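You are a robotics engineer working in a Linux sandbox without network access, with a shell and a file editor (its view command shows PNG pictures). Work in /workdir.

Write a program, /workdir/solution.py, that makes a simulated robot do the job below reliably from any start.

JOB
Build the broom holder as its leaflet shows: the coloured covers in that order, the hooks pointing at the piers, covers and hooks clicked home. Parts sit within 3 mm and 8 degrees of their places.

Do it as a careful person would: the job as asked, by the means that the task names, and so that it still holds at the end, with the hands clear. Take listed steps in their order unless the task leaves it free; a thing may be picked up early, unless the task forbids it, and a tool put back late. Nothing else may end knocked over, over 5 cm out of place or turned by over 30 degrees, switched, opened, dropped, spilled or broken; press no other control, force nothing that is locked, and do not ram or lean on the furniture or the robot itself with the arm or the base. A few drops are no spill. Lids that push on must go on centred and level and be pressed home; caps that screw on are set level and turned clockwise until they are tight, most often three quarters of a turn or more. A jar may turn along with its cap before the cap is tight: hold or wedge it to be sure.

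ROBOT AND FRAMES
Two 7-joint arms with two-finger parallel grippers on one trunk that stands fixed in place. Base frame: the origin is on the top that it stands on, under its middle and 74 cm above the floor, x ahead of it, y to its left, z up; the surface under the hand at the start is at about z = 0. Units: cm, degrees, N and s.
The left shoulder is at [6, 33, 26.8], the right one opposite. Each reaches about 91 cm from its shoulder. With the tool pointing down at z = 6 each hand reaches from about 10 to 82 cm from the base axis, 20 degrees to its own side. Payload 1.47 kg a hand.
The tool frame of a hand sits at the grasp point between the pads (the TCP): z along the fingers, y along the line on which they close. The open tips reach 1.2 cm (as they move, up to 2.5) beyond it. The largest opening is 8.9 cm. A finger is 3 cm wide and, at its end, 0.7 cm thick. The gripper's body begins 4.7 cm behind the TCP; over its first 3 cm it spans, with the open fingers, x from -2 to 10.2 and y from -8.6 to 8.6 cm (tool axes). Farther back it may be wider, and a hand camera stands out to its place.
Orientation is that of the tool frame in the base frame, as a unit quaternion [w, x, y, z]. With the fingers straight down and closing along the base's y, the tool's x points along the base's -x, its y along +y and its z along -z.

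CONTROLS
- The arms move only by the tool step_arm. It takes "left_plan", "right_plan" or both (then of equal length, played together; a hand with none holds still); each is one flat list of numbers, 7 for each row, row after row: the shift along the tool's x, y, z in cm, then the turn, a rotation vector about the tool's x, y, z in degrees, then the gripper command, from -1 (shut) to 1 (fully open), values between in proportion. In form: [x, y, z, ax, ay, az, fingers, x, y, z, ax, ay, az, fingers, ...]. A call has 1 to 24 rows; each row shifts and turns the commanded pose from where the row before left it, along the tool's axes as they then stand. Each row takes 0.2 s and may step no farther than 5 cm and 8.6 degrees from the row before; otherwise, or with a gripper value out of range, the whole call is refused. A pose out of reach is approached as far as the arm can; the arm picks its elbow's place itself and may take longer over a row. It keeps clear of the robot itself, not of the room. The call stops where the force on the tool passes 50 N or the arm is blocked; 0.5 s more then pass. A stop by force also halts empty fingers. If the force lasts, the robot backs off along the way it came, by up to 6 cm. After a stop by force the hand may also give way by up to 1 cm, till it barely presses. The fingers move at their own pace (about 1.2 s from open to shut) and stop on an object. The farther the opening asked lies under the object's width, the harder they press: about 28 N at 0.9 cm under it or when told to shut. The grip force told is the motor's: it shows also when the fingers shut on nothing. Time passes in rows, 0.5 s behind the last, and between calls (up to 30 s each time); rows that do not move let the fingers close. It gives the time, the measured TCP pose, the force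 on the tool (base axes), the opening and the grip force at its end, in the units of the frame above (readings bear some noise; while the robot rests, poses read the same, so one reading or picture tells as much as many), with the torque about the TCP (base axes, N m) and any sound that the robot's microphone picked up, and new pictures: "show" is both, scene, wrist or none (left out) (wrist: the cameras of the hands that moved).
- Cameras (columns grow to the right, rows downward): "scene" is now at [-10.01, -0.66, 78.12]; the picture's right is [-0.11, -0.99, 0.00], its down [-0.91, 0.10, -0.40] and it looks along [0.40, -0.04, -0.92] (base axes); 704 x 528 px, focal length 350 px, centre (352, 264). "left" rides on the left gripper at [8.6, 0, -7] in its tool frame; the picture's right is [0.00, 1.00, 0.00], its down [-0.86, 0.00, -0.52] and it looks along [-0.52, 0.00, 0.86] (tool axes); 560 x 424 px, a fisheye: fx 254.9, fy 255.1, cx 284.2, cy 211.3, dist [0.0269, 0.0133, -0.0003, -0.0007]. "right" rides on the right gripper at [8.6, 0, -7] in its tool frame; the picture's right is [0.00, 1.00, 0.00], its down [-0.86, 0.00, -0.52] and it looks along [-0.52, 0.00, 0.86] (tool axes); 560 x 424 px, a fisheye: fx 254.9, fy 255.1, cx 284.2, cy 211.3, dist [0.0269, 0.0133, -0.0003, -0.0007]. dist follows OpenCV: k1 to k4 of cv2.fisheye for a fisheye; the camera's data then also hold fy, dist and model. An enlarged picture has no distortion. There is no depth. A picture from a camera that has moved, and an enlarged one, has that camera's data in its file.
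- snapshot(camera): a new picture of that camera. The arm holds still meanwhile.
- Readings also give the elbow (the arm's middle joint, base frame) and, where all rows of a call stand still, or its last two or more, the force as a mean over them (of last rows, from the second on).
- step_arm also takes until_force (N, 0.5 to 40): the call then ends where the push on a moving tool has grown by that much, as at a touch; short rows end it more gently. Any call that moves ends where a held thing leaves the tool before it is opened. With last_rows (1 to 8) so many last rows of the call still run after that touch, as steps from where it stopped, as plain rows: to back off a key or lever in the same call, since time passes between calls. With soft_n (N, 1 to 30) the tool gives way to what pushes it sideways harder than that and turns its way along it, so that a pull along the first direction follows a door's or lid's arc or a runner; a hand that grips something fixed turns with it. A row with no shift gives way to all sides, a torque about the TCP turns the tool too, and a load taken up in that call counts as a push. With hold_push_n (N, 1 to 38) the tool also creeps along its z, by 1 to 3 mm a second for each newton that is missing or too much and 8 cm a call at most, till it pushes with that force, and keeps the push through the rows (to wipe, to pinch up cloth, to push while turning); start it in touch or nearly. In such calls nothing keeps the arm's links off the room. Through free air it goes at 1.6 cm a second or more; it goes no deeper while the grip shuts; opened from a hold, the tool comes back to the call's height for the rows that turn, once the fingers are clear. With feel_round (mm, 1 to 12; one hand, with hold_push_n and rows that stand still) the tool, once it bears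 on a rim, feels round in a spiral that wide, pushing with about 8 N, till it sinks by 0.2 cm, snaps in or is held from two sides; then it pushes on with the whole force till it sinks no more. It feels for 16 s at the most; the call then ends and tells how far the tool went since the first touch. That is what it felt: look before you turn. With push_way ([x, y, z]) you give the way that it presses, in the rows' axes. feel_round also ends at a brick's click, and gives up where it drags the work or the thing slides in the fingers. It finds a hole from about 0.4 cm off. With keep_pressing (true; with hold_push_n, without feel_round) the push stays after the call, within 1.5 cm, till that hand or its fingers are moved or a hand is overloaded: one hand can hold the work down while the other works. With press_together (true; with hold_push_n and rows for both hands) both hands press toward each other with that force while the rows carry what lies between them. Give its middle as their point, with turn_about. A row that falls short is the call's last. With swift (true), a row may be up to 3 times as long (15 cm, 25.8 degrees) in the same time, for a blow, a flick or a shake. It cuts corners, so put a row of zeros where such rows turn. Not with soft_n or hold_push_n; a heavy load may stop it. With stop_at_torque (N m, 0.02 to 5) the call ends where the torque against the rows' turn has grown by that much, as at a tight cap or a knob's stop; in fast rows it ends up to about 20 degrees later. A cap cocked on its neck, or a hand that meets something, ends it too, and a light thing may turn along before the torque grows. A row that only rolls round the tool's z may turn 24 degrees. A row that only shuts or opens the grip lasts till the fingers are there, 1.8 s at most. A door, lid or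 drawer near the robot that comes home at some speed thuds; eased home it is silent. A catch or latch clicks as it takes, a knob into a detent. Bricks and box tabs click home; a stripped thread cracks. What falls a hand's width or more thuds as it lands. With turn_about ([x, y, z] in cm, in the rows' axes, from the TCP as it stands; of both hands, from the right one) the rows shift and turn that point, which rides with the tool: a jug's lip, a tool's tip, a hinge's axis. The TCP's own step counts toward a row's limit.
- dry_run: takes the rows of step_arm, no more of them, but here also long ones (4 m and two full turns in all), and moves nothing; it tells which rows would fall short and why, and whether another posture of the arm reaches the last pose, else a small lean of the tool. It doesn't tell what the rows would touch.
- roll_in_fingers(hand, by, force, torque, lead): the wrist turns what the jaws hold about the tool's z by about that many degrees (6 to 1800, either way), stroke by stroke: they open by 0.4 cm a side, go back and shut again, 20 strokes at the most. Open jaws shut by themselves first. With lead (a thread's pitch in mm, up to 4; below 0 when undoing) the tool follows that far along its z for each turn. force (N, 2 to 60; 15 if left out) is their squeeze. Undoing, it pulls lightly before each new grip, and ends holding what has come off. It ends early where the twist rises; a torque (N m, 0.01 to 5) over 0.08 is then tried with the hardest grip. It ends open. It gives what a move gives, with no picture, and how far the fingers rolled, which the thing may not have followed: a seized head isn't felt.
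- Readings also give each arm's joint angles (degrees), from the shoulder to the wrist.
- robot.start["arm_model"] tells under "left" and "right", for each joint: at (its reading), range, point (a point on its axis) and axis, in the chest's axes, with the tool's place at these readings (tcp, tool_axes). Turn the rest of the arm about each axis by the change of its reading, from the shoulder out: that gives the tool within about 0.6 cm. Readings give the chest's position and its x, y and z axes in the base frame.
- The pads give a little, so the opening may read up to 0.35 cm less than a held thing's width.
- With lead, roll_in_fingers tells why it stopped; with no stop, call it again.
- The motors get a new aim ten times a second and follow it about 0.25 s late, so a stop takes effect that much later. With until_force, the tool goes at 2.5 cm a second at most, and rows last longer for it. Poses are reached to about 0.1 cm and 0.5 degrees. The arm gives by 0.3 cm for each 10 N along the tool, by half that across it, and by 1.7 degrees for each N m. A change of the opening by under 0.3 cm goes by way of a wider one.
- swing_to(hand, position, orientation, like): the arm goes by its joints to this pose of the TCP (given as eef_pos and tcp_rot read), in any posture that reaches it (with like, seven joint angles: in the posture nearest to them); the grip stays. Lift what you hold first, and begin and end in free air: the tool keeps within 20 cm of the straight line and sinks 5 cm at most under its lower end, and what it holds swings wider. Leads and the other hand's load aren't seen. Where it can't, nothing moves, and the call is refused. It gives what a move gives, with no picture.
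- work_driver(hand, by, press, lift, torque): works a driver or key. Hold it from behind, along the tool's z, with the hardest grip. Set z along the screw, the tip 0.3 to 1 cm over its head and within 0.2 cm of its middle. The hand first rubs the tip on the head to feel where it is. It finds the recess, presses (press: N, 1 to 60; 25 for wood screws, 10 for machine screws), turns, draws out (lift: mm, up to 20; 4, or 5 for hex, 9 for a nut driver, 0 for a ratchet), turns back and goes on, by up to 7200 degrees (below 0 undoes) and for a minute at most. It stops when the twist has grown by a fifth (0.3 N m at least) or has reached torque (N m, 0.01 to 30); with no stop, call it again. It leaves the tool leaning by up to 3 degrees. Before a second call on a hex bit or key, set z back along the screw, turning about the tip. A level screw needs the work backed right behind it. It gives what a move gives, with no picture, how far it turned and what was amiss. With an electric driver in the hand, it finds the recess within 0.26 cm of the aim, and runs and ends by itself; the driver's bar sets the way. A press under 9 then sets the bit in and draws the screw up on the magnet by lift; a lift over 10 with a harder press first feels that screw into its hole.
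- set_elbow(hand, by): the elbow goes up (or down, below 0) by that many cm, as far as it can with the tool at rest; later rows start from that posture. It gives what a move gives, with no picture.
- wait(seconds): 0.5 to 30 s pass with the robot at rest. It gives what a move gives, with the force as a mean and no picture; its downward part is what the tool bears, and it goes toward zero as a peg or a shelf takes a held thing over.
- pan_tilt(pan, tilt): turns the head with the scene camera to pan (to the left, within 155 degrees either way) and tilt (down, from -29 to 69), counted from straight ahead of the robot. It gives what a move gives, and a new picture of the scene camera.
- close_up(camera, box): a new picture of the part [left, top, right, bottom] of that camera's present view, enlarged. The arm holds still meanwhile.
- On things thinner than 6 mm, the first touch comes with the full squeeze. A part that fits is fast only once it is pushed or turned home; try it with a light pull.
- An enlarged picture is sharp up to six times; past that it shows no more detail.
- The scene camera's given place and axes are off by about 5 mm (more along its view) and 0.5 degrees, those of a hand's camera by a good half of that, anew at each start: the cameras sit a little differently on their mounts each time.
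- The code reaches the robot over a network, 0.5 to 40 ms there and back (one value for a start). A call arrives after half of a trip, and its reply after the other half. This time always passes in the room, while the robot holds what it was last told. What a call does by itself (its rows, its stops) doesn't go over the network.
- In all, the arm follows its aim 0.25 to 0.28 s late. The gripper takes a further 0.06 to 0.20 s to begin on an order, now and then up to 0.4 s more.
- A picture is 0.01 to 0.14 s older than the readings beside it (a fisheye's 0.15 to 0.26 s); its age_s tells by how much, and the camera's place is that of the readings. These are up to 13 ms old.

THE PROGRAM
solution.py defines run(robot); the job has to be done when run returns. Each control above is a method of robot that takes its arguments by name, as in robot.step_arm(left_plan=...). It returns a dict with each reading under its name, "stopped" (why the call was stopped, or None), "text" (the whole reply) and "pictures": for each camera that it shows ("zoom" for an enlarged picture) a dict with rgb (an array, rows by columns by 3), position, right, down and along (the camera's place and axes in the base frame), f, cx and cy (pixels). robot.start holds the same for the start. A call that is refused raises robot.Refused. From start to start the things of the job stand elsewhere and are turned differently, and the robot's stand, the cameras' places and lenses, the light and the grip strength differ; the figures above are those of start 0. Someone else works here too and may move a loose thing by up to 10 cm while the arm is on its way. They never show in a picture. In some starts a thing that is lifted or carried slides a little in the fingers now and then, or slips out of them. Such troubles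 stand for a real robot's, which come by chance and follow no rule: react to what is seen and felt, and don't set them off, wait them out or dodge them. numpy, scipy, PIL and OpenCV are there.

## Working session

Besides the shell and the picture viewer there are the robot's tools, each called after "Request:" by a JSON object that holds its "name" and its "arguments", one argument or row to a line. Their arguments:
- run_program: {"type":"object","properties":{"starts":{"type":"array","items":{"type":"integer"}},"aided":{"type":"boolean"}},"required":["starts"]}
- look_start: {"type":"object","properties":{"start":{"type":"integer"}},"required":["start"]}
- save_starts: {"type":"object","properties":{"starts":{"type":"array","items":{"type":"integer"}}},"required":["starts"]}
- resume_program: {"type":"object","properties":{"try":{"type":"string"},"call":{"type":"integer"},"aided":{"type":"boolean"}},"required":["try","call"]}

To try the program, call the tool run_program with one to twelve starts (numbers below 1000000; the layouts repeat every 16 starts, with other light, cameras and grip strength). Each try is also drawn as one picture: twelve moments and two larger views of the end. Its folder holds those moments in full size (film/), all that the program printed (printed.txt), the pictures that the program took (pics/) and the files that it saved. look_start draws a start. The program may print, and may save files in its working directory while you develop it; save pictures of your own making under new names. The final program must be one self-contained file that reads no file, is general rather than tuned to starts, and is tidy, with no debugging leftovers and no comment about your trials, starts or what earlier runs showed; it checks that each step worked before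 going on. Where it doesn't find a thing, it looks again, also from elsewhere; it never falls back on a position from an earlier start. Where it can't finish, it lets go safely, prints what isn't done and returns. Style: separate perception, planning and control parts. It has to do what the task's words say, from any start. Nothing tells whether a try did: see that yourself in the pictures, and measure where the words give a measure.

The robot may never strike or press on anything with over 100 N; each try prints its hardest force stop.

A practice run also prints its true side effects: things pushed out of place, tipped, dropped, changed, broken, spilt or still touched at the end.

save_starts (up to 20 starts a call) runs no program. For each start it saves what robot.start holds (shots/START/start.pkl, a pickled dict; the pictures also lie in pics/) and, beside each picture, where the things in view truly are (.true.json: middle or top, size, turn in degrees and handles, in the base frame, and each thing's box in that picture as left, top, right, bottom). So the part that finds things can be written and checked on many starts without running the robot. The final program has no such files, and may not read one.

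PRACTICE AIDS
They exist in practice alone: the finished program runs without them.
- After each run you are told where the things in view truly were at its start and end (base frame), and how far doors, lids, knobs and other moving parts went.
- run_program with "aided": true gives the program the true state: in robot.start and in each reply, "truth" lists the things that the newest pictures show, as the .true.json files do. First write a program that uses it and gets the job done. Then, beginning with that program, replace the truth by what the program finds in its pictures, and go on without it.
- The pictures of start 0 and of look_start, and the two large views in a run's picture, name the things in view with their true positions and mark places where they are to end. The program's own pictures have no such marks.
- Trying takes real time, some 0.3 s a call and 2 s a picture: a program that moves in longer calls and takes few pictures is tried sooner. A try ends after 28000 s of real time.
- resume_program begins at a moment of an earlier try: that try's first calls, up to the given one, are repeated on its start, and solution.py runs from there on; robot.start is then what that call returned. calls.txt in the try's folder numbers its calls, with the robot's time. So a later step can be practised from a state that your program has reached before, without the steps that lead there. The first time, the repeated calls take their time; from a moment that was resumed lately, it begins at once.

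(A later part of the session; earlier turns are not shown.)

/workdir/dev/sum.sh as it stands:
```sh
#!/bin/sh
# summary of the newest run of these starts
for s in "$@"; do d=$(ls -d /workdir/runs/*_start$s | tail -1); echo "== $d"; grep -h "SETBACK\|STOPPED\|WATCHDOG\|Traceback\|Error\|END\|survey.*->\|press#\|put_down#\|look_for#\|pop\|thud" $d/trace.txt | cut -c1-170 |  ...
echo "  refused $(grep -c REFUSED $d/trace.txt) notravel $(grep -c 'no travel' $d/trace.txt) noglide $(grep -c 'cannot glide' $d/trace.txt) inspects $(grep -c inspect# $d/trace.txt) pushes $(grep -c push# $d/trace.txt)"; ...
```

Request:
{"name": "run_program", "arguments": {
  "starts": [227,228,229,230],
  "aided": true
}}

```text
start 227: the program ran to its end; ended at 1815 s after 1134 calls; force stops 2, the hardest at 50 N; side effects: none; picture: runs/016_start227/film.png
truly, at the start (base frame, cm): holder rail middle [27.7, 6.1, 3.5], turned 143.0 degrees; steel axle middle [28.3, 40.1, 2.9], turned -90.0 degrees; rubber roller middle [40.1, 48.2, 1.4], turned -55.0 degrees; steel axle middle [28.3, 35.7, 2.9], turned -90.0 degrees; rubber roller middle [27.1, 45.6, 1.4], turned 127.0 degrees; steel axle middle [28.3, 31.3, 2.9], turned -90.0 degrees; rubber roller middle [41.8, 34.9, 1.8], turned -122.0 degrees; steel axle middle [28.3, 26.9, 2.9], turned -90.0 degrees; rubber roller middle [36.9, 41.4, 1.8], turned 24.0 degrees; red cover middle [46.3, -44.6, 0.6], turned 125.0 degrees; yellow cover middle [47.0, -24.5, 1.0], turned 170.0 degrees; green cover middle [40.3, -35.7, 1.0], turned -90.0 degrees; blue cover middle [40.4, -27.3, 1.0], turned -91.0 degrees; cloth hook middle [28.6, -19.6, 2.3], turned -143.0 degrees; cloth hook middle [16.3, -28.1, 2.3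], turned -63.0 degrees; cloth hook middle [25.7, -37.8, 1.2], turned 98.0 degrees
truly, at the end (base frame, cm): holder rail middle [27.5, 6.6, 3.5], turned 142.0 degrees; steel axle middle [29.1, 3.7, 4.5], turned 15.0 degrees; rubber roller middle [35.3, -1.1, 4.6], turned -74.0 degrees; steel axle middle [35.4, -1.2, 4.5], turned -129.0 degrees; rubber roller middle [29.1, 3.6, 4.6], turned -172.0 degrees; steel axle middle [22.7, 8.6, 4.5], turned -108.0 degrees; rubber roller middle [16.3, 13.5, 4.6], turned -40.0 degrees; steel axle middle [16.4, 13.5, 4.5], turned -108.0 degrees; rubber roller middle [22.7, 8.6, 4.6], turned 106.0 degrees; red cover middle [34.2, -0.3, 6.6], turned 142.0 degrees; yellow cover middle [27.9, 4.6, 6.6], turned 142.0 degrees; green cover middle [21.5, 9.5, 6.6], turned -37.0 degrees; blue cover middle [15.2, 14.4, 6.6], turned -37.0 degrees; cloth hook middle [41.8, -1.0, 4.4], turned 142.0 degrees; cloth hook middle [35.5, 3.8, 4.4], turned 142.0 degrees; cloth hook middle [16.5, 18.5, 4.4], turned 142.0 degrees
Trying again: the roller is not seen in its seat.
Trying again: the roller is not seen in its seat.
Trying again: the rail was not where it had been.
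Trying again: the rail was not where it had been.
Trying again: the hook was not gripped.
Trying again: there is no way to bring the hook to its place.
Trying again: there is no way to bring the hook to its place.
Trying again: there is no way to bring the hook to its place.
Trying again: there is no way to bring the hook to its place.
Trying again: there is no way to bring the hook to its place.

start 228: the program ran to its end; ended at 1507 s after 1095 calls; force stops 0; side effects: none; picture: runs/016_start228/film.png
truly, at the start (base frame, cm): holder rail middle [27.0, -0.1, 3.5], turned -89.0 degrees; steel axle middle [18.3, 40.1, 2.9], turned -90.0 degrees; rubber roller middle [17.5, 18.6, 1.4], turned -6.0 degrees; steel axle middle [18.3, 35.7, 2.9], turned -90.0 degrees; rubber roller middle [36.9, 1.4, 1.4], turned -94.0 degrees; steel axle middle [18.3, 31.3, 2.9], turned -90.0 degrees; rubber roller middle [36.8, 51.1, 1.4], turned -145.0 degrees; steel axle middle [18.3, 26.9, 2.9], turned -90.0 degrees; rubber roller middle [39.2, 28.4, 1.8], turned 37.0 degrees; red cover middle [37.3, -35.7, 1.0], turned -90.0 degrees; yellow cover middle [37.3, -27.3, 1.0], turned -90.0 degrees; green cover middle [30.3, -35.7, 1.0], turned -90.0 degrees; blue cover middle [28.1, -26.7, 1.0], turned 33.0 degrees; cloth hook middle [16.3, -23.7, 1.5], turned -123.0 degrees; cloth hook middle [10.6, -22.9, 2.3], turned -153.0 degrees; cloth hook middle [19.6, -40.1, 2.7], turned -79.0 degrees
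truly, at the end (base frame, cm): holder rail middle [26.9, -0.3, 3.5], turned -89.0 degrees; steel axle middle [28.6, -13.3, 4.5], turned 164.0 degrees; rubber roller middle [28.4, -5.4, 4.6], turned -35.0 degrees; steel axle middle [28.2, 10.7, 4.5], turned -165.0 degrees; rubber roller middle [28.6, -13.2, 4.6], turned -43.0 degrees; steel axle middle [28.3, 2.7, 4.5], turned -159.0 degrees; rubber roller middle [28.2, 10.8, 4.6], turned 166.0 degrees; steel axle middle [28.4, -5.4, 4.5], turned -140.0 degrees; rubber roller middle [28.3, 2.7, 4.6], turned 129.0 degrees; red cover middle [28.2, 9.2, 6.6], turned -89.0 degrees; yellow cover middle [28.3, 1.2, 6.6], turned -89.0 degrees; green cover middle [28.4, -6.8, 6.6], turned -89.0 degrees; blue cover middle [28.5, -14.8, 6.6], turned 91.0 degrees; cloth hook middle [24.4, -8.4, 4.4], turned -89.0 degrees; cloth hook middle [24.3, -0.4, 4.4], turned -89.0 degrees; cloth hook middle [24.1, 15.6, 4.5], turned -87.0 degrees
Trying again: the roller is not seen in its seat.
Trying again: the roller is not seen in its seat.
Trying again: there is no way to bring the hook to its place.
Trying again: there is no way to bring the hook to its place.
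Trying again: the rail could not be made out.
Trying again: the rail was not where it had been.
Trying again: the rail was not where it had been.
Trying again: the rail was not where it had been.
Trying again: the rail was not where it had been.
Trying again: the rail could not be made out.
Trying again: the rail was not where it had been.
Trying again: the rail was not where it had been.
Trying again: the rail could not be made out.
Trying again: the hook slipped out of the fingers.
Trying again: the rail could not be made out.
Not done: not all covers and hooks were heard to click home.

start 229: the program ran to its end; ended at 966 s after 626 calls; force stops 0; side effects: none; picture: runs/016_start229/film.png
truly, at the start (base frame, cm): holder rail middle [37.8, -9.0, 3.5], turned -90.0 degrees; steel axle middle [27.3, 29.7, 2.9], turned -90.0 degrees; rubber roller middle [24.3, 8.0, 1.4], turned -140.0 degrees; steel axle middle [27.3, 25.3, 2.9], turned -90.0 degrees; rubber roller middle [46.8, 3.8, 1.4], turned -23.0 degrees; steel axle middle [27.2, 20.9, 2.9], turned -90.0 degrees; rubber roller middle [21.1, 28.9, 1.4], turned -129.0 degrees; steel axle middle [27.2, 16.5, 2.9], turned -90.0 degrees; rubber roller middle [41.7, 31.0, 1.8], turned -132.0 degrees; red cover middle [45.8, -49.7, 1.0], turned 78.0 degrees; yellow cover middle [53.7, -37.2, 0.6], turned -89.0 degrees; green cover middle [39.9, -46.9, 1.0], turned -91.0 degrees; blue cover middle [38.4, -40.3, 1.0], turned -108.0 degrees; cloth hook middle [26.1, -29.2, 2.3], turned 153.0 degrees; cloth hook middle [17.6, -46.0, 0.8], turned -145.0 degrees; cloth hook middle [25.9, -50.4, 2.7], turned 93.0 degrees
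truly, at the end (base frame, cm): holder rail middle [37.9, -9.1, 3.5], turned -90.0 degrees; steel axle middle [39.4, 1.9, 4.5], turned -161.0 degrees; rubber roller middle [39.3, -6.2, 4.6], turned -109.0 degrees; steel axle middle [39.3, -6.2, 4.5], turned -161.0 degrees; rubber roller middle [39.2, -14.1, 4.6], turned -32.0 degrees; steel axle middle [39.3, -14.1, 4.5], turned -100.0 degrees; rubber roller middle [39.3, 1.9, 4.6], turned -42.0 degrees; steel axle middle [39.3, -22.2, 4.5], turned -100.0 degrees; rubber roller middle [39.3, -22.1, 4.6], turned 77.0 degrees; red cover middle [39.3, 0.4, 6.6], turned 90.0 degrees; yellow cover middle [39.3, -7.6, 6.6], turned -90.0 degrees; green cover middle [39.3, -15.6, 6.6], turned -90.0 degrees; blue cover middle [39.2, -23.6, 6.6], turned -90.0 degrees; cloth hook middle [35.3, -1.1, 4.4], turned -90.0 degrees; cloth hook middle [35.3, 6.9, 4.4], turned -90.0 degrees; cloth hook middle [35.2, -9.1, 4.4], turned -90.0 degrees
Trying again: the rail could not be made out.
Trying again: the rail could not be made out.
Trying again: the hook is not seen in its seat.
Trying again: the rail could not be made out.

start 230: the program ran to its end; ended at 876 s after 568 calls; force stops 0; side effects: none; picture: runs/016_start230/film.png
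truly, at the start (base frame, cm): holder rail middle [34.8, -9.1, 3.5], turned 126.0 degrees; steel axle middle [28.3, 30.1, 2.9], turned -90.0 degrees; rubber roller middle [14.6, 23.2, 1.4], turned -10.0 degrees; steel axle middle [28.3, 25.7, 2.9], turned -90.0 degrees; rubber roller middle [16.7, 13.7, 1.4], turned 97.0 degrees; steel axle middle [28.3, 21.3, 2.9], turned -90.0 degrees; rubber roller middle [43.0, 31.5, 1.8], turned 7.0 degrees; steel axle middle [28.3, 16.9, 2.9], turned -90.0 degrees; rubber roller middle [36.2, 29.8, 1.8], turned 63.0 degrees; red cover middle [56.7, -48.1, 0.6], turned -71.0 degrees; yellow cover middle [58.5, -35.6, 0.6], turned -143.0 degrees; green cover middle [40.4, -45.4, 1.0], turned -89.0 degrees; blue cover middle [39.7, -34.3, 1.0], turned 84.0 degrees; cloth hook middle [24.2, -36.8, 1.4], turned 104.0 degrees; cloth hook middle [28.1, -41.5, 2.8], turned -89.0 degrees; cloth hook middle [25.4, -45.7, 2.7], turned 104.0 degrees
truly, at the end (base frame, cm): holder rail middle [34.8, -9.3, 3.5], turned 126.0 degrees; steel axle middle [40.1, -19.1, 4.5], turned 15.0 degrees; rubber roller middle [26.0, 0.4, 4.6], turned -24.0 degrees; steel axle middle [30.7, -6.1, 4.5], turned -164.0 degrees; rubber roller middle [30.7, -6.1, 4.6], turned 123.0 degrees; steel axle middle [26.0, 0.4, 4.5], turned -104.0 degrees; rubber roller middle [40.1, -19.1, 4.6], turned 32.0 degrees; steel axle middle [35.3, -12.6, 4.5], turned -110.0 degrees; rubber roller middle [35.3, -12.6, 4.6], turned -99.0 degrees; red cover middle [39.2, -17.9, 6.6], turned -54.0 degrees; yellow cover middle [34.5, -11.4, 6.6], turned -54.0 degrees; green cover middle [29.8, -4.9, 6.6], turned -54.0 degrees; blue cover middle [25.1, 1.6, 6.6], turned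 126.0 degrees; cloth hook middle [27.6, 5.2, 4.4], turned 126.0 degrees; cloth hook middle [46.3, -20.8, 4.4], turned 126.0 degrees; cloth hook middle [32.2, -1.3, 4.4], turned 126.0 degrees
```

```bash
cd /workdir; N=45 dev/sum.sh 227 228 229 230; grep -h "sight_load" runs/016_start*/trace.txt | awk '{print}' | cut -c18-170 | grep -v "d\[ *-\?0\.0*[0-9]* *-\?0\.0[0-9]* *-\?0\.0[0-9]* " | head -30
```

```text
== /workdir/runs/016_start227
[ 269 c139 v40] survey#0 -> rail [27.71  6.07 -0.  ] 142.9 ['red', 'yellow', 'green', 'blue'] {'axle': 4, 'roller': 4, 'cover': 4, 'hook': 5}
[ 464 c238 v61]  insert#50 SETBACK the roller is not seen in its seat [0.95, 0.94, 0.89]
[ 464 c238 v61] look_for#57 roller@[35.7 -1.7  4.6]
[ 603 c307 v78]  insert#83 SETBACK the roller is not seen in its seat [0.94, 0.95, 0.87]
[ 603 c307 v78] look_for#90 roller@[16.5 12.7  4.6]
[ 900 c479 v111]  put_down#170 right 
[ 916 c488 v112] look_for#173 hook@[ 45.  -34.5   2.7]
[ 992 c530 v121]  put_down#191 right 
[1007 c538 v122] look_for#194 hook@[ 45.  -34.5   1.1]
[1045 c559 v127]  put_down#201 right 
[1062 c568 v128] look_for#204 hook@[ 45.  -34.5   2.7]
[1114 c603 v138]  sight_rail#213 SETBACK the rail was not where it had been [0.19, 0.2, 0.24]
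[1114 c603 v138]  insert#210 SETBACK the rail was not where it had been [0.19, 0.2, 0.24]
[1150 c626 v145]  sight_rail#220 SETBACK the rail was not where it had been [0.17, 0.22, 0.28]
[1150 c626 v145]  insert#214 SETBACK the rail was not where it had been [0.17, 0.22, 0.28]
[1150 c626 v145] look_for#221 hook@[40.9 -8.2  4.3]
[1271 c690 v165] survey#223 -> rail [27.54  6.53 -0.  ] 142.5 ['red', 'yellow', 'green', 'blue'] {'axle': 0, 'roller': 0, 'cover': 0, 'hook': 1}
[1290 c697 v166]   pick#229 SETBACK the hook was not gripped [0.82]
[1290 c697 v166]  fetch#225 SETBACK the hook was not gripped [0.82]
[1290 c697 v166] look_for#231 hook@[43.7 -8.9  0.8]
[1396 c762 v186] survey#233 -> rail [27.64  6.49 -0.  ] 142.5 ['red', 'yellow', 'green', 'blue'] {'axle': 0, 'roller': 0, 'cover': 0, 'hook': 1}
[1413 c769 v187]  put_down#241 right 
[1426 c777 v188] look_for#244 hook@[ 45.  -34.5   1.1]
[1460 c799 v193]  put_down#251 right 
[1474 c804 v194]   bring#254 SETBACK there is no way to bring the hook to its place []
[1474 c804 v194]   put_down#251 SETBACK there is no way to bring the hook to its place [0.28, 0.31, 0.34]
[1474 c804 v194]  fetch#246 SETBACK there is no way to bring the hook to its place [0.28, 0.31, 0.34]
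[1474 c804 v194]  put_down#256 right 
[1493 c813 v195] look_for#259 hook@[ 45.  -34.5   1.1]
[1531 c836 v200]  put_down#266 right 
[1549 c845 v201] look_for#269 hook@[ 45.  -34.5   2.6]
[1584 c865 v206]  put_down#276 right 
[1612 c878 v208] look_for#281 hook@[ 45.  -34.5   2.7]
[1659 c906 v213]  bring#288 SETBACK there is no way to bring the hook to its place []
[1659 c906 v213]  insert#287 SETBACK there is no way to bring the hook to its place []
[1666 c912 v213]  bring#290 SETBACK there is no way to bring the hook to its place []
[1666 c912 v213]  insert#289 SETBACK there is no way to bring the hook to its place []
[1666 c912 v213]  put_down#292 right 
[1693 c925 v215] look_for#297 hook@[ 45.  -34.5   2.7]
[1727 c950 v220]      STOPPED stopped (right hand): the force on the tool passed its limit at 50 N (the readings are from after the stop); the commanded pose is now the m
[1728 c951 v220]      STOPPED stopped (right hand): the force on the tool passed its limit at 50 N (the readings are from after the stop); the commanded pose is now the m
[1732 c953 v220]  bring#304 SETBACK there is no way to bring the hook to its place []
[1732 c953 v220]  insert#303 SETBACK there is no way to bring the hook to its place []
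[1738 c959 v220]  bring#306 SETBACK there is no way to bring the hook to its place []
[1738 c959 v220]  insert#305 SETBACK there is no way to bring the hook to its place []
  refused 72 notravel 27 noglide 0 inspects 21 pushes 18
== /workdir/runs/016_start228
[ 281 c145 v40] survey#0 -> rail [26.96 -0.16 -0.  ] -89.1 ['red', 'yellow', 'green', 'blue'] {'axle': 4, 'roller': 4, 'cover': 4, 'hook': 5}
[ 495 c253 v61]  insert#50 SETBACK the roller is not seen in its seat [0.92, 0.92, 0.81]
[ 495 c253 v61] look_for#57 roller@[28.2 10.8  4.6]
[ 632 c322 v78]  insert#83 SETBACK the roller is not seen in its seat [0.92, 0.92, 0.84]
[ 632 c322 v78] look_for#90 roller@[ 28.7 -13.2   4.6]
[ 828 c428 v99]  bring#137 SETBACK there is no way to bring the hook to its place []
[ 828 c428 v99]  insert#136 SETBACK there is no way to bring the hook to its place []
[ 847 c433 v99]  bring#139 SETBACK there is no way to bring the hook to its place []
[ 847 c433 v99]  insert#138 SETBACK there is no way to bring the hook to its place []
[ 847 c433 v99]  put_down#141 right 
[ 901 c449 v101] look_for#146 hook@[ 43.5 -48.    2.3]
[1030 c539 v118]      heard: pop
[1033 c542 v119] press#182 hook@[-16.   -2.7   4.4]
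[1055 c558 v123]  sight_rail#183 SETBACK the rail could not be made out [0.94, 0.94, 0.08]
[1055 c558 v123]  press#182 SETBACK the rail could not be made out [0.94, 0.94, 0.08]
[1055 c558 v123] press#184 hook@[16.  -2.7  4.4]
[1077 c573 v127]  sight_rail#185 SETBACK the rail was not where it had been [0.31, 0.38, 0.33]
[1077 c573 v127]  press#184 SETBACK the rail was not where it had been [0.31, 0.38, 0.33]
[1077 c573 v127] press#186 hook@[-8.  -2.7  4.4]
[1090 c582 v128] press#189 green cover@[6.5 1.4 6.6]
[1101 c590 v129] press#192 red cover@[-9.5  1.4  6.6]
[1117 c602 v133]  sight_rail#193 SETBACK the rail was not where it had been [0.38, 0.41, 0.31]
[1117 c602 v133]  press#192 SETBACK the rail was not where it had been [0.38, 0.41, 0.31]
[1117 c602 v133] press#194 yellow cover@[-1.5  1.4  6.6]
[1130 c610 v134] press#197 blue cover@[14.5  1.4  6.6]
[1148 c623 v138]  sight_rail#198 SETBACK the rail was not where it had been [0.47, 0.25, 0.22]
[1148 c623 v138]  press#197 SETBACK the rail was not where it had been [0.47, 0.25, 0.22]
[1148 c623 v138] press#199 hook@[-16.   -2.7   4.4]
[1167 c635 v142]  sight_rail#200 SETBACK the rail was not where it had been [0.24, 0.32, 0.37]
[1167 c635 v142]  press#199 SETBACK the rail was not where it had been [0.24, 0.32, 0.37]
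[1167 c635 v142] press#201 hook@[16.  -2.7  4.4]
[1175 c643 v143] press#204 hook@[-8.  -2.7  4.4]
[1197 c658 v147]  sight_rail#205 SETBACK the rail could not be made out [0.33, 0.32, 0.17]
[1197 c658 v147]  press#204 SETBACK the rail could not be made out [0.33, 0.32, 0.17]
[1197 c658 v147] press#206 green cover@[6.5 1.4 6.6]
[1212 c667 v148] press#209 red cover@[-9.5  1.4  6.6]
[1229 c679 v152]  sight_rail#210 SETBACK the rail was not where it had been [0.31, 0.35, 0.3]
[1229 c679 v152]  press#209 SETBACK the rail was not where it had been [0.31, 0.35, 0.3]
[1229 c679 v152] press#211 yellow cover@[-1.5  1.4  6.6]
[1249 c691 v156]  sight_rail#212 SETBACK the rail was not where it had been [0.28, 0.3, 0.36]
[1249 c691 v156]  press#211 SETBACK the rail was not where it had been [0.28, 0.3, 0.36]
[1249 c691 v156] press#213 blue cover@[14.5  1.4  6.6]
[1299 c711 v158]  put_down#222 right 
[1319 c720 v159] look_for#225 hook@[ 39.  -55.5   2.2]
[1369 c751 v167] press#237 hook@[ 8.  -2.7  4.4]
  refused 155 notravel 25 noglide 0 inspects 13 pushes 25
== /workdir/runs/016_start229
[ 270 c134 v40] survey#0 -> rail [37.82 -8.96 -0.  ] -90.0 ['red', 'yellow', 'green', 'blue'] {'axle': 4, 'roller': 4, 'cover': 4, 'hook': 5}
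[ 887 c473 v110]  sight_rail#173 SETBACK the rail could not be made out [0.98, 0.97, 0.35]
[ 887 c473 v110]  insert#170 SETBACK the rail could not be made out [0.98, 0.97, 0.35]
[ 907 c488 v115]  sight_rail#177 SETBACK the rail could not be made out [0.96, 0.96, 0.35]
[ 907 c488 v115]  insert#174 SETBACK the rail could not be made out [0.96, 0.96, 0.35]
[ 907 c488 v115]  put_down#179 right 
[ 921 c496 v116] look_for#182 hook@[ 45.  -43.5   2.6]
[ 988 c543 v129]  check_all#194 SETBACK the hook is not seen in its seat [0.78, 0.76, 0.73]
[ 988 c543 v129] look_for#204 hook@[35.3 -9.3  4.4]
[1035 c577 v141]  sight_rail#209 SETBACK the rail could not be made out [0.83, 0.84, 0.13]
[1035 c577 v141]  check_all#206 SETBACK the rail could not be made out [0.83, 0.84, 0.13]
[1035 c577 v141] look_for#210 blue cover@[ 39.6 -23.7   6.5]
[1065 c597 v146]       heard: pop
[1094 c623 v153] END clicks 9 fitted 17 t 965.9
  refused 3 notravel 1 noglide 0 inspects 8 pushes 18
== /workdir/runs/016_start230
[ 268 c133 v40] survey#0 -> rail [34.71 -9.09 -0.  ] 125.6 ['red', 'yellow', 'green', 'blue'] {'axle': 4, 'roller': 4, 'cover': 4, 'hook': 5}
[ 782 c407 v98]      heard: pop
[ 785 c410 v99] press#151 hook@[-16.   -2.7   4.4]
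[ 926 c499 v117]  put_down#192 right 
[ 947 c508 v118] look_for#195 hook@[ 45.  -43.5   2.7]
[ 999 c542 v126]      heard: pop
[1001 c545 v127] press#209 hook@[16.  -2.7  4.4]
[1029 c566 v132] END clicks 9 fitted 17 t 875.9
  refused 2 notravel 1 noglide 0 inspects 6 pushes 23
sight_load#12 left -> d[ 0.    0.01  0.   -0.05 -0.    0.  ] share 0.76/0.76 n1 w0.8 tilt15 TRUE [0.02 0.   0.05] [0.8, 0.8, 4.9]
sight_load#52 left -> d[ 0.08 -0.09  0.1   0.13 -0.25 -0.02] share 0.65/0.85 n43 w3.3 tilt0 TRUE [-0.12  0.14 -0.07] [3.3, 3.3, 2.7]
sight_load#75 left -> d[ 0.02 -0.    0.06 -0.53 -1.09 -0.01] share 0.73/0.73 n1 w3.3 tilt0 TRUE [ 0.07 -0.04 -0.02] [3.3, 3.3, 2.7]
sight_load#98 right -> d[-0.07 -0.1  -0.08  0.82 -0.56 -0.03] share 0.67/0.87 n43 w4.8 tilt0 TRUE [0.08 0.05 0.14] [4.8, 3.8, 1.1]
 sight_load#148 right -> d[ 0.08  0.11 -0.09  1.87 -1.52 -0.02] share 0.84/0.84 n1 w1.2 tilt15 TRUE [-0.05 -0.05  0.06] [1.6, 2.3, 4.5]
  sight_load#172 right -> d[-0.    0.06 -0.1   1.02 -0.01  0.05] share 0.90/0.90 n1 w1.9 tilt60 TRUE [-19.31  -3.34 -10.77] [1.6, 2.3, 4.5]
 sight_load#212 right -> d[ 0.06  0.07  0.    1.26 -0.99  0.05] share 0.89/0.89 n1 w1.2 tilt0 TRUE [-0.03  0.01 -0.02] [1.6, 2.3, 4.5]
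 sight_load#216 right -> d[ 0.   -0.   -0.02  0.03  0.03 -0.06] share 0.88/0.88 n1 w1.2 tilt2 TRUE [ 0.03  0.04 -0.05] [1.6, 2.3, 4.5]
  sight_load#243 right -> d[ 0.   -0.    0.03 -0.83 -0.01 -0.13] share 0.91/0.91 n1 w1.6 tilt4 TRUE [-0.01 -0.06  0.01] [1.6, 2.3, 4.5]
  sight_load#253 right -> d[ 0.15 -0.26 -0.24 -7.27 -4.13 -0.02] share 0.59/0.92 n43 w0.8 tilt45 TRUE [-0.03 -0.04  0.04] [1.6, 2.3, 4.5]
  sight_load#258 right -> d[-0.   -0.   -0.06 -0.16 -0.02  0.  ] share 0.93/0.93 n1 w0.8 tilt41 TRUE [-0.04  0.02  0.1 ] [1.6, 2.3, 4.5]
  sight_load#268 right -> d[-0.    0.   -0.02 -0.    0.03 -0.  ] share 0.72/0.72 n1 w0.8 tilt45 TRUE [ 0.06  0.02 -0.05] [1.6, 2.3, 4.5]
  sight_load#278 right -> d[-0.16  0.29 -0.1   5.09  2.93 -0.01] share 0.86/0.90 n43 w1.2 tilt45 TRUE [ 0.05 -0.11  0.  ] [1.6, 2.3, 4.5]
  sight_load#294 right -> d[-0.5  -0.29 -0.22 -6.33 10.89 -0.  ] share 0.79/0.89 n43 w1.2 tilt30 TRUE [ 0.08 -0.01  0.1 ] [1.6, 2.3, 4.5]
  sight_load#310 right -> d[-0.37 -0.21 -0.25 -3.92  6.8   0.05] share 0.84/0.87 n43 w1.2 tilt30 TRUE [0.08 0.09 0.07] [1.6, 2.3, 4.5]
  sight_load#312 right -> d[-0.21 -0.   -0.06  0.    4.62 -0.03] share 0.84/0.86 n43 w1.2 tilt22 TRUE [0.1  0.01 0.21] [1.6, 2.3, 4.5]
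sight_load#12 left -> d[-0.   -0.   -0.01  0.02 -0.07  0.  ] share 0.82/0.82 n1 w0.8 tilt30 TRUE [-0.03  0.03 -0.05] [0.8, 0.8, 4.9]
sight_load#22 left -> d[-0.01 -0.    0.04  0.04 -0.06  0.  ] share 0.86/0.86 n1 w0.8 tilt30 TRUE [-0.02  0.06  0.  ] [0.8, 0.8, 4.9]
sight_load#32 left -> d[-0.    0.    0.06  0.04 -0.04  0.  ] share 0.83/0.83 n1 w0.8 tilt30 TRUE [-0.02  0.06 -0.05] [0.8, 0.8, 4.9]
sight_load#42 left -> d[-0.    0.    0.06  0.05 -0.02  0.  ] share 0.89/0.89 n1 w0.8 tilt30 TRUE [-0.03  0.02  0.04] [0.8, 0.8, 4.9]
sight_load#52 left -> d[-0.01 -0.04 -0.29 -0.51 -0.13  0.  ] share 0.93/0.93 n1 w3.2 tilt0 TRUE [-0.01  0.14 -0.12] [3.3, 3.3, 2.7]
sight_load#75 left -> d[ 0.   -0.    0.01  0.23  0.03 -0.  ] share 0.53/0.64 n43 w3.3 tilt15 TRUE [-0.04  0.01 -0.02] [3.3, 3.3, 2.7]
sight_load#85 left -> d[-0.   -0.13  0.14  0.13 -0.04 -0.  ] share 0.69/0.95 n43 w3.2 tilt0 TRUE [-0.05  0.18 -0.14] [3.3, 3.3, 2.7]
sight_load#98 right -> d[-0.   -0.02 -0.13 -0.38 -0.    0.02] share 0.88/0.88 n1 w3.8 tilt15 TRUE [0.02 0.11 0.1 ] [4.8, 3.8, 1.1]
sight_load#118 right -> d[ 0.01 -0.02 -0.1  -0.32  0.04  0.02] share 0.83/0.83 n1 w3.8 tilt0 TRUE [ 0.01 -0.    0.07] [4.8, 3.8, 1.1]
  sight_load#143 right -> d[-0.03  0.04 -0.43  0.29  0.23 -0.06] share 0.45/0.76 n43 w1.9 tilt15 TRUE [-0.07  0.08  0.08] [1.6, 2.3, 4.5]
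  sight_load#145 right -> d[-0.   -0.   -0.   -0.02  0.04 -0.06] share 0.75/0.75 n1 w1.9 tilt15 TRUE [-0.01  0.09  0.1 ] [1.6, 2.3, 4.5]
 sight_load#154 right -> d[-0.09  0.   -0.31  0.08  1.27  0.04] share 0.66/0.76 n43 w1.2 tilt0 TRUE [ 4.07  1.42 -5.11] [4.8, 3.8, 1.1]
 sight_load#156 right -> d[0.   0.   0.   0.04 0.03 0.03] share 0.68/0.68 n1 w1.2 tilt1 TRUE [ 4.07  1.43 -5.42] [4.8, 3.8, 1.1]
 sight_load#166 right -> d[-0.15  0.   -0.03 -0.07  2.54  0.07] share 0.79/0.79 n1 w1.2 tilt15 TRUE [ 4.11  1.49 -5.4 ] [4.8, 3.8, 1.1]
```

```bash
cd /workdir; f(){ grep -v "touch step_arm\|REFUSED" $1 | cut -c7-175; }; echo 230; f runs/016_start230/trace.txt | grep -B9 -A8 "pop"; echo 229;  f runs/016_start229/trace.txt | tail -32
```

```text
230
c394 v95]  approach#142 hook@[ 28.1 -41.5   2.8]  -> right grip(w1.1 c0.51) at[ 28.49 -41.48   5.27] tilt15
c394 v95]  pick#143 hook@[ 28.1 -41.5   2.8] right grip(w1.1 c0.51) at[ 28.49 -41.48   5.27] tilt15
c396 v96]   confirm#144 right hook@[ 28.1 -41.5   2.8] -> d[ 0.03  0.03 -0.1 ] share 0.78
c399 v96] insert#145 right
c401 v96]  bring#146 right  -> T[ 46.6  -20.47   2.1 ]
c403 v97]  sight_load#147 right -> d[ 0.11  0.07 -0.02  1.36 -1.83 -0.01] share 0.84/0.84 n1 w1.2 tilt15 TRUE [-0.03 -0.02 -0.01] [1.6, 2.3, 4.5]
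c404 v98]  sight_rail#148 right -> d[ 0.02 -0.09 -0.11] share 0.86
c406 v98]      heard: snap
c406 v98]  push#149 right T[ 46.08 -20.94   6.96] True -> 0.00
c407 v98]      heard: pop
c410 v99]  sits_home#150  hook@[-16.   -2.7   4.4] -> True d[-0.02  0.04  0.07  0.16 -0.19  0.27] share 0.68
c410 v99] press#151 hook@[-16.   -2.7   4.4]
c413 v100]  sight_rail#152 right -> d[-0.05 -0.    0.03] share 0.78
c416 v100]      heard: snap
c416 v100]  push#153 right T[ 46.56 -20.58   8.94] True 4.00 8.00 12.00 -> 0.00
c417 v100] fetch#154 hook
c420 v100]  approach#155 hook@[ 33.7 -43.9   2.8]  -> right grip(w1.1 c0.47) at[ 33.63 -43.87   5.32] tilt1
c420 v100]  pick#156 hook@[ 33.7 -43.9   2.8] right grip(w1.1 c0.47) at[ 33.63 -43.87   5.32] tilt1
--
c527 v123]   confirm#200 right hook@[ 45.1 -43.5   2.7] -> d[0.01 0.02 0.51] share 0.74
c530 v123] insert#201 right
c532 v123]  bring#202 right  -> T[27.91  5.5   2.1 ]
c534 v124]  sight_load#203 right -> d[ 0.03  0.02 -0.35  0.42 -0.42 -0.01] share 0.67/0.81 n43 w1.2 tilt0 TRUE [-0.05  0.01  0.01] [1.6, 2.3, 4.5]
c536 v124]  bring#204 right  -> T[27.91  5.5   2.1 ]
c538 v125]  sight_load#205 right -> d[ 0.   -0.    0.    0.01 -0.08  0.01] share 0.83/0.83 n1 w1.2 tilt0 TRUE [-0.04 -0.04  0.01] [1.6, 2.3, 4.5]
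c539 v126]  sight_rail#206 right -> d[ 0.   -0.07  0.03] share 0.54
c541 v126]      heard: snap
c541 v126]  push#207 right T[27.61  5.24  7.24] True -> 0.00
c542 v126]      heard: pop
c545 v127]  sits_home#208  hook@[16.  -2.7  4.4] -> True d[-0.    0.01  0.07  0.32  0.24  0.3 ] share 0.71
c545 v127] press#209 hook@[16.  -2.7  4.4]
c548 v128]  sight_rail#210 right -> d[-0.26  0.29  0.14] share 0.61
c551 v128]      heard: snap
c551 v128]  push#211 right T[27.61  5.7   8.94] True 4.00 8.00 12.00 -> 0.00
c552 v128] check_all#212 
c564 v132]  sits_home#213     blue cover@[14.5  1.4  6.6] -> True d[-0.09  0.12 -0.    0.36 -0.31  0.  ] share 0.80
c564 v132]  sits_home#214     yellow cover@[-1.5  1.4  6.6] -> True d[-0.1   0.16  0.02  0.46 -1.06  0.22] share 0.86
229
c543 v129] look_for#204 hook@[35.3 -9.3  4.4]
c555 v133]  inspect#205 [35.25 -9.33  4.35] black -> [] best 0.77
c555 v133] check_all#206 
c567 v137]  sits_home#207     yellow cover@[-1.5  1.4  6.6] -> True d[-0.08  0.16  0.03 -0.23 -0.36  0.13] share 0.75
c567 v137]  sits_home#208     blue cover@[14.5  1.4  6.6] -> False d[-0.15  0.05 -0.05  0.   -0.35  2.31] share 0.37
c577 v141]  sight_rail#209 SETBACK the rail could not be made out [0.83, 0.84, 0.13]
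c577 v141]  check_all#206 SETBACK the rail could not be made out [0.83, 0.84, 0.13]
c577 v141] look_for#210 blue cover@[ 39.6 -23.7   6.5]
c589 v145]  inspect#211 [ 39.58 -23.74   6.55] blue -> blue cover@[ 39.3 -23.6   6.5][1.0] best 0.77
c589 v145] fetch#212 cover
c592 v145]  approach#213 blue cover@[ 39.3 -23.6   6.5]  -> right grip(w4.8 c0.63) at[ 39.57 -23.59   8.46] tilt1
c592 v145]  pick#214 blue cover@[ 39.3 -23.6   6.5] right grip(w4.8 c0.63) at[ 39.57 -23.59   8.46] tilt1
c594 v146]   confirm#215 right blue cover@[ 39.3 -23.6   6.5] -> d[-0.01 -0.01  0.09] share 0.83
c597 v146]       heard: pop
c597 v146] insert#216 right
c599 v146]  bring#217 right  -> T[ 39.58 -23.74   6.  ]
c601 v147]  sight_load#218 right -> d[-0.    0.    0.01 -0.23  0.98  0.05] share 0.77/0.77 n1 w4.8 tilt0 TRUE [0.   0.04 0.03] [4.8, 3.8, 1.1]
c602 v148]  sight_rail#219 right -> d[-0.27  0.1  -0.46] share 0.61
c604 v148]      heard: snap
c604 v148]  push#220 right T[ 39.42 -23.67   8.63] True -> 0.00
c608 v149]  sits_home#221  blue cover@[14.5  1.4  6.6] -> True d[ 0.09  0.02 -0.09 -0.24  1.22 -0.01] share 0.91
c608 v149] check_all#222 
c621 v153]  sits_home#223     yellow cover@[-1.5  1.4  6.6] -> True d[-0.01 -0.02 -0.02  0.72 -0.04  0.17] share 0.81
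c621 v153]  sits_home#224     green cover@[6.5 1.4 6.6] -> True d[ 0.   -0.02 -0.02  0.21 -0.74  0.02] share 0.78
c621 v153]  sits_home#225     red cover@[-9.5  1.4  6.6] -> True d[-0.01 -0.02 -0.04  0.03  0.38  0.1 ] share 0.80
c621 v153]  sits_home#226     hook@[-8.  -2.7  4.4] -> True d[ 0.01 -0.01 -0.02  0.18  0.26  0.49] share 0.82
c621 v153]  sits_home#227     hook@[16.  -2.7  4.4] -> True d[ 0.02  0.    0.03  0.36  0.33 -0.1 ] share 0.73
c621 v153]  sits_home#228     hook@[ 8.  -2.7  4.4] -> True d[-0.01 -0.03  0.02  0.16  0.06 -0.32] share 0.74
c621 v153]  sits_home#229     hook@[-16.   -2.7   4.4] -> True d[ 0.   -0.03  0.02 -0.27  0.42  0.24] share 0.80
c621 v153]  sits_home#230     hook@[ 0.  -2.7  4.4] -> True d[ 0.   -0.03 -0.03 -0.29  0.1   0.9 ] share 0.78
c621 v153]  sits_home#231     blue cover@[14.5  1.4  6.6] -> True d[-0.03 -0.02 -0.03  0.16 -0.47 -0.18] share 0.78
c623 v153] END clicks 9 fitted 17 t 965.9
```

```bash
cd /workdir; grep -h -A4 "heard: snap" runs/016_start*/trace.txt | grep "touch\|push#\|pop" | cut -c7-120 | awk '{printf "%s", $0; if ($0 ~ /touch/) printf " | "; else printf "\n"}' | sed 's/  */ /g; s/touch step_arm//' | cut -c1-150 | head -50
```

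```text
c338 v85]  7.0 [27.98 3.89 8.59] F [0.0, 0.2, -0.1] | c338 v85] push#100 right T[28.01 3.91 8.69] True -> 0.00
c356 v89]  4.0 [15.18 13.51 8.56] F [-0.3, -0.1, -1.3] | c356 v89] push#110 right T[15.15 13.56 8.62] True -> 0.00
c375 v93]  4.0 [21.74 8.97 8.62] F [0.8, -0.6, 0.0] | c375 v93] push#120 right T[21.75 8.94 8.58] True -> 0.00
c393 v97]  4.0 [35.18 -1.28 8.68] F [-1.1, 0.6, -1.7] | c393 v97] push#130 right T[35.17 -1.23 8.7 ] True -> 0.00
c412 v101]  4.0 [42.1 -1.47 6.89] F [0.2, 1.1, -2.7] | c412 v101] push#140 right T[42.14 -1.46 6.93] True -> 0.00
c443 v105]  4.0 [35.65 3.25 6.9 ] F [-0.2, -0.6, -1.4] | c443 v105] push#150 right T[35.62 3.18 6.9 ] True -> 0.00
c466 v109]  4.0 [30.54 9.69 6.36] F [-0.5, -0.1, 0.8] | c466 v109] push#162 right T[30.58 9.69 6.35] True -> 0.00
c518 v119]  10.0 [23.1 13.1 6.95] F [-0.5, 0.2, 0.5] | c518 v119] push#183 right T[22.97 13.06 6.99] True -> 0.00
c1042 v235]  10.0 [16.53 18.55 6.92] F [0.6, 0.9, 0.2] | c1042 v235] push#333 right T[16.47 18.53 6.98] True -> 0.00
c353 v85]  4.0 [ 28.59 -14.41 8.85] F [0.7, -0.3, 0.1] | c353 v85] push#100 right T[ 28.63 -14.35 8.97] True -> 0.00
c371 v89]  4.0 [28.37 1.32 8.71] F [1.9, 1.9, -2.3] | c371 v89] push#110 right T[28.39 1.32 8.79] True -> 0.00
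c389 v93]  4.0 [28.28 9.26 8.71] F [-0.4, 0.8, -2.6] | c389 v93] push#120 right T[28.27 9.31 8.81] True -> 0.00
c407 v97]  4.0 [28.47 -6.78 8.63] F [-0.7, 0.8, -0.9] | c407 v97] push#130 right T[28.48 -6.71 8.71] True -> 0.00
c494 v109]  4.0 [24.16 7.69 7.05] F [0.5, 0.3, -0.4] | c494 v109] push#158 right T[24.2 7.7 7.18] True -> 0.00
c514 v113]  7.0 [ 24.82 -16.34 6.84] F [0.8, -0.3, -0.5] | c514 v113] push#168 right T[ 24.83 -16.32 6.95] True -> 0.00
c538 v118]  4.0 [24.47 15.7 6.67] F [0.6, -0.7, -0.6] | c538 v118] push#180 right T[24.5 15.71 6.71] True -> 0.00
c539 v118] heard: pop
c747 v166]  4.0 [24.26 -8.35 6.88] F [0.3, -0.5, -2.7] | c747 v166] push#235 right T[24.35 -8.33 6.96] True -> 0.00
c901 v199]  4.0 [24.29 -0.36 7.12] F [1.0, 0.2, 0.1] | c901 v199] push#291 right T[24.34 -0.36 7.16] True -> 0.00
c307 v75]  4.0 [39.05 -7.49 8.49] F [-0.6, 0.1, 0.5] | c307 v75] push#94 right T[39.04 -7.51 8.47] True -> 0.00
c326 v79]  4.0 [ 39.23 -23.51 8.7 ] F [0.0, 1.2, -0.2] | c326 v79] push#104 right T[ 39.25 -23.53 8.71] True -> 0.00
c344 v83]  4.0 [ 39.22 -15.51 8.7 ] F [-0.2, 0.1, -2.8] | c344 v83] push#114 right T[ 39.27 -15.51 8.75] True -> 0.00
c362 v87]  4.0 [39.21 0.45 8.66] F [0.2, 1.5, -1.4] | c362 v87] push#124 right T[39.28 0.44 8.68] True -> 0.00
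c381 v91]  4.0 [34.47 -1.08 6.41] F [0.6, -0.2, 0.5] | c381 v91] push#134 right T[34.52 -1.09 6.42] True -> 0.00
c400 v95]  4.0 [ 35.09 -25.08 6.8 ] F [0.0, 0.2, -1.0] | c400 v95] push#144 right T[ 35.11 -25.1 6.85] True -> 0.00
c420 v99]  7.0 [ 35.22 -17.11 6.86] F [0.5, -0.2, 0.8] | c420 v99] push#154 right T[ 35.25 -17.11 6.86] True -> 0.00
c439 v103]  4.0 [35.17 -9.11 6.83] F [-0.4, -0.6, -1.5] | c439 v103] push#164 right T[35.19 -9.12 6.82] True -> 0.00
c524 v123]  7.0 [35.16 6.92 6.84] F [0.3, 1.1, 0.4] | c524 v123] push#192 right T[35.14 6.92 6.9 ] True -> 0.00
c604 v148]  4.0 [ 39.47 -23.64 8.6 ] F [0.6, 0.2, -0.3] | c604 v148] push#220 right T[ 39.42 -23.67 8.63] True -> 0.00
c301 v75]  4.0 [25.16 1.9 8.73] F [-0.6, 0.1, -1.8] | c301 v75] push#94 right T[25.2 1.91 8.76] True -> 0.00
c323 v80]  4.0 [ 34.64 -11.37 9.18] F [-0.4, 0.8, -0.6] | c323 v80] push#106 right T[ 34.69 -11.43 9.23] True -> 0.00
c341 v84]  4.0 [29.88 -4.76 8.71] F [-0.3, -0.2, -1.2] | c341 v84] push#116 right T[29.93 -4.76 8.72] True -> 0.00
c368 v90]  7.0 [ 39.21 -17.77 8.64] F [-0.5, 0.0, 0.9] | c368 v90] push#129 right T[ 39.23 -17.82 8.67] True -> 0.00
c387 v94]  4.0 [36.89 -7.8 6.94] F [-0.1, 0.4, 0.4] | c387 v94] push#139 right T[36.9 -7.75 6.91] True -> 0.00
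c406 v98]  4.0 [ 46.07 -20.9 6.99] F [-0.2, 0.2, -0.8] | c406 v98] push#149 right T[ 46.08 -20.94 6.96] True -> 0.00
c407 v98] heard: pop
c416 v100]  4.0 [ 46.58 -20.59 9.03] F [-0.7, 0.1, 0.3] | c416 v100] push#153 right T[ 46.56 -20.58 8.94] True 4.00 8.00 12.00 -> 0.00
c432 v103]  4.0 [ 41.54 -14.3 6.92] F [0.5, 0.7, 0.7] | c432 v103] push#162 right T[ 41.55 -14.33 6.88] True -> 0.00
c485 v115]  10.0 [32.56 -1.02 6.46] F [0.4, 0.0, 0.4] | c485 v115] push#185 right T[32.48 -0.95 6.51] True -> 0.00
c541 v126]  4.0 [27.58 5.25 7.25] F [0.2, 0.7, -2.2] | c541 v126] push#207 right T[27.61 5.24 7.24] True -> 0.00
c542 v126] heard: pop
c551 v128]  4.0 [27.64 5.71 9.04] F [-0.6, 0.0, 1.3] | c551 v128] push#211 right T[27.61 5.7 8.94] True 4.00 8.00 12.00 -> 0.00
```

```bash
cd /workdir; f(){ grep -v "touch step_arm\|REFUSED\|confirm#\|pick#" $1 | cut -c7-165; }; f runs/016_start227/trace.txt | grep -A12 "insert#50 left"; f runs/016_start227/trace.txt | awk '/fetch#16[0-9]/{p=1} p' | head -75
```

```text
c226 v57] insert#50 left
c228 v57]  bring#51 left  -> T[35.61 -1.75  3.2 ]
c230 v58]  sight_load#52 left -> d[ 0.08 -0.09  0.1   0.13 -0.25 -0.02] share 0.65/0.85 n43 w3.3 tilt0 TRUE [-0.12  0.14 -0.07] [3.3, 3.3, 2.7]
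c231 v59]  sight_rail#53 left -> d[ 0.06 -0.01  0.12] share 0.97
c233 v59]  push#54 left T[35.64 -1.67  5.75] False -> 0.10
c237 v60]  sits_home#55  roller@[-11.    1.4   4.6] -> False d[ 0.04 -0.02  0.27  0.68  0.84 -0.12] share 0.90
c238 v61]  sight_rail#56 left -> d[ 0.01 -0.   -0.  ] share 0.89
c238 v61]  insert#50 SETBACK the roller is not seen in its seat [0.95, 0.94, 0.89]
c238 v61] look_for#57 roller@[35.7 -1.7  4.6]
c250 v65]  inspect#58 [35.68 -1.74  4.56] black -> [] best 0.71
c250 v65] fetch#59 roller
c252 v65]  approach#60 roller@[27.1 45.6  1.4]  -> left grip(w3.3 c0.62) at[27.14 45.94  2.72] tilt0
c257 v66] insert#63 left
c470 v110] fetch#164 hook
c470 v110]  approach#165 hook@[ 36.2 -27.3   1.2]  -> 
c470 v110]  approach#166 hook@[ 25.7 -37.7   1.2]  -> 
c473 v110]  approach#167 hook@[ 36.2 -27.3   1.2]  -> right grip(w1.9 c1.49) at[ 37.41 -25.76   3.53] tilt34
c479 v111]  put_down#170 right 
c482 v111]   bring#171 right  -> T[ 45.34 -34.5    0.4 ]
c484 v112]   sight_load#172 right -> d[-0.    0.06 -0.1   1.02 -0.01  0.05] share 0.90/0.90 n1 w1.9 tilt60 TRUE [-19.31  -3.34 -10.77] [1.6, 2.3, 4.5]
c488 v112] look_for#173 hook@[ 45.  -34.5   2.7]
c501 v116]  inspect#174 [ 45.   -34.5    2.65] black -> hook@[ 45.  -34.6   2.7][1.0] best 0.81
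c501 v116] fetch#175 hook
c504 v116]  approach#176 hook@[ 45.  -34.6   2.7]  -> right grip(w1.1 c0.47) at[ 44.95 -34.57   5.19] tilt0
c509 v117] insert#179 right
c511 v117]  bring#180 right  -> T[23.28 13.3   2.1 ]
c513 v118]  sight_load#181 right -> d[-0.05 -0.06 -0.08 -1.09  0.87 -0.07] share 0.90/0.90 n1 w1.2 tilt0 TRUE [-1.38 -4.11 -5.37] [4.8, 3.8, 1.1]
c514 v119]  sight_rail#182 right -> d[-0.04  0.1   0.21] share 0.65
c518 v119]      heard: snap
c518 v119]  push#183 right T[22.97 13.06  6.99] True -> 0.00
c522 v120]  sits_home#184  hook@[ 8.  -2.7  4.4] -> True d[ 0.09 -0.02 -0.07 -0.32  0.72 -0.11] share 0.84
c522 v120] fetch#185 hook
c522 v120]  approach#186 hook@[ 25.7 -37.7   1.2]  -> 
c522 v120]  approach#187 hook@[ 25.7 -37.7   1.2]  -> 
c525 v120]  approach#188 hook@[ 25.7 -37.7   1.2]  -> right grip(w4.5 c2.03) at[ 25.41 -37.63   3.84] tilt29
c530 v121]  put_down#191 right 
c532 v121]   bring#192 right  -> T[ 44.66 -36.74   1.29]
c534 v122]   sight_load#193 right -> d[ 0.01  0.01  0.01  0.11 -0.13  0.02] share 0.80/0.80 n1 w4.5 tilt30 TRUE [-0.02  0.   -0.05] [1.6, 2.3, 4.5]
c538 v122] look_for#194 hook@[ 45.  -34.5   1.1]
c551 v126]  inspect#195 [ 45.   -34.5    1.14] black -> hook@[ 45.  -34.4   1.2][-0.06] best 0.73
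c551 v126] fetch#196 hook
c551 v126]  approach#197 hook@[ 45.  -34.4   1.2]  -> 
c554 v126]  approach#198 hook@[ 45.  -34.4   1.2]  -> right grip(w1.9 c1.43) at[ 45.2  -32.56   3.45] tilt34
c559 v127]  put_down#201 right 
c562 v127]   bring#202 right  -> T[ 44.66 -34.5    0.4 ]
c564 v128]   sight_load#203 right -> d[ 0.01  0.01 -0.03 -0.08  0.09  0.11] share 0.90/0.90 n1 w1.9 tilt60 TRUE [ 0.01 -0.02 -0.06] [1.6, 2.3, 4.5]
c568 v128] look_for#204 hook@[ 45.  -34.5   2.7]
c581 v132]  inspect#205 [ 45.   -34.5    2.65] black -> hook@[ 45.1 -34.6   2.7][1.0] best 0.78
c581 v132] fetch#206 hook
c584 v132]  approach#207 hook@[ 45.1 -34.6   2.7]  -> right grip(w1.1 c0.47) at[ 45.08 -34.57   5.2 ] tilt0
c589 v133] insert#210 right
c591 v133]  bring#211 right  -> T[16.83 18.2   2.1 ]
c593 v134]  sight_load#212 right -> d[ 0.06  0.07  0.    1.26 -0.99  0.05] share 0.89/0.89 n1 w1.2 tilt0 TRUE [-0.03  0.01 -0.02] [1.6, 2.3, 4.5]
c603 v138]  sight_rail#213 SETBACK the rail was not where it had been [0.19, 0.2, 0.24]
c603 v138]  insert#210 SETBACK the rail was not where it had been [0.19, 0.2, 0.24]
c603 v138] insert#214 right
c605 v138]  bring#215 right  -> T[39.72 -8.08  2.1 ]
c607 v139]  sight_load#216 right -> d[ 0.   -0.   -0.02  0.03  0.03 -0.06] share 0.88/0.88 n1 w1.2 tilt2 TRUE [ 0.03  0.04 -0.05] [1.6, 2.3, 4.5]
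c608 v140]  sight_rail#217 right -> d[ 0.65 -0.49  1.26] share 0.48
c612 v140]  push#218 right T[40.82 -8.25  6.98] True -> -0.12
c616 v141]  sits_home#219  hook@[16.  -2.7  4.4] -> False d[-0.    0.   -0.   -0.03 -0.03  0.04] share 0.02
c626 v145]  sight_rail#220 SETBACK the rail was not where it had been [0.17, 0.22, 0.28]
c626 v145]  insert#214 SETBACK the rail was not where it had been [0.17, 0.22, 0.28]
c626 v145] look_for#221 hook@[40.9 -8.2  4.3]
c638 v149]  inspect#222 [40.91 -8.17  4.35] black -> [] best 0.85
c638 v149] survey#223 
c690 v165]  inspect#224 [44.   -9.5   1.51] black -> hook@[43.7 -8.9  0.8][-0.07] best 0.78
c690 v165] survey#223 -> rail [27.54  6.53 -0.  ] 142.5 ['red', 'yellow', 'green', 'blue'] {'axle': 0, 'roller': 0, 'cover': 0, 'hook': 1}
c690 v165] fetch#225 hook
c690 v165]  approach#226 hook@[43.7 -8.9  0.8]  -> 
c690 v165]  approach#227 hook@[43.7 -8.9  0.8]  -> 
c693 v165]  approach#228 hook@[43.7 -8.9  0.8]  -> right grip(w1.6 c0.92) at[44.03 -9.64  2.76] tilt4
c697 v166]  fetch#225 SETBACK the hook was not gripped [0.82]
c697 v166] look_for#231 hook@[43.7 -8.9  0.8]
c712 v170]  inspect#232 [43.67 -8.85  0.78] black -> [] best 0.19
c712 v170] survey#233 
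c762 v186]  inspect#234 [ 45.   -15.     1.56] black -> hook@[ 44.6 -14.2   0.8][-0.08] best 0.75
c762 v186] survey#233 -> rail [27.64  6.49 -0.  ] 142.5 ['red', 'yellow', 'green', 'blue'] {'axle': 0, 'roller': 0, 'cover': 0, 'hook': 1}
c762 v186] fetch#235 hook
c762 v186]  approach#236 hook@[ 44.6 -14.2   0.8]  -> 
c762 v186]  approach#237 hook@[ 44.6 -14.2   0.8]  -> 
c764 v186]  approach#238 hook@[ 44.6 -14.2   0.8]  -> right grip(w1.6 c0.92) at[ 44.89 -14.95   2.78] tilt4
c769 v187]  put_down#241 right 
c771 v187]   bring#242 right  -> T[ 44.66 -36.74   1.29]
c773 v188]   sight_load#243 right -> d[ 0.   -0.    0.03 -0.83 -0.01 -0.13] share 0.91/0.91 n1 w1.6 tilt4 TRUE [-0.01 -0.06  0.01] [1.6, 2.3, 4.5]
c777 v188] look_for#244 hook@[ 45.  -34.5   1.1]
c789 v192]  inspect#245 [ 45.   -34.5    1.14] black -> hook@[ 45.  -34.5   1.2][-0.08] best 0.72
c789 v192] fetch#246 hook
```

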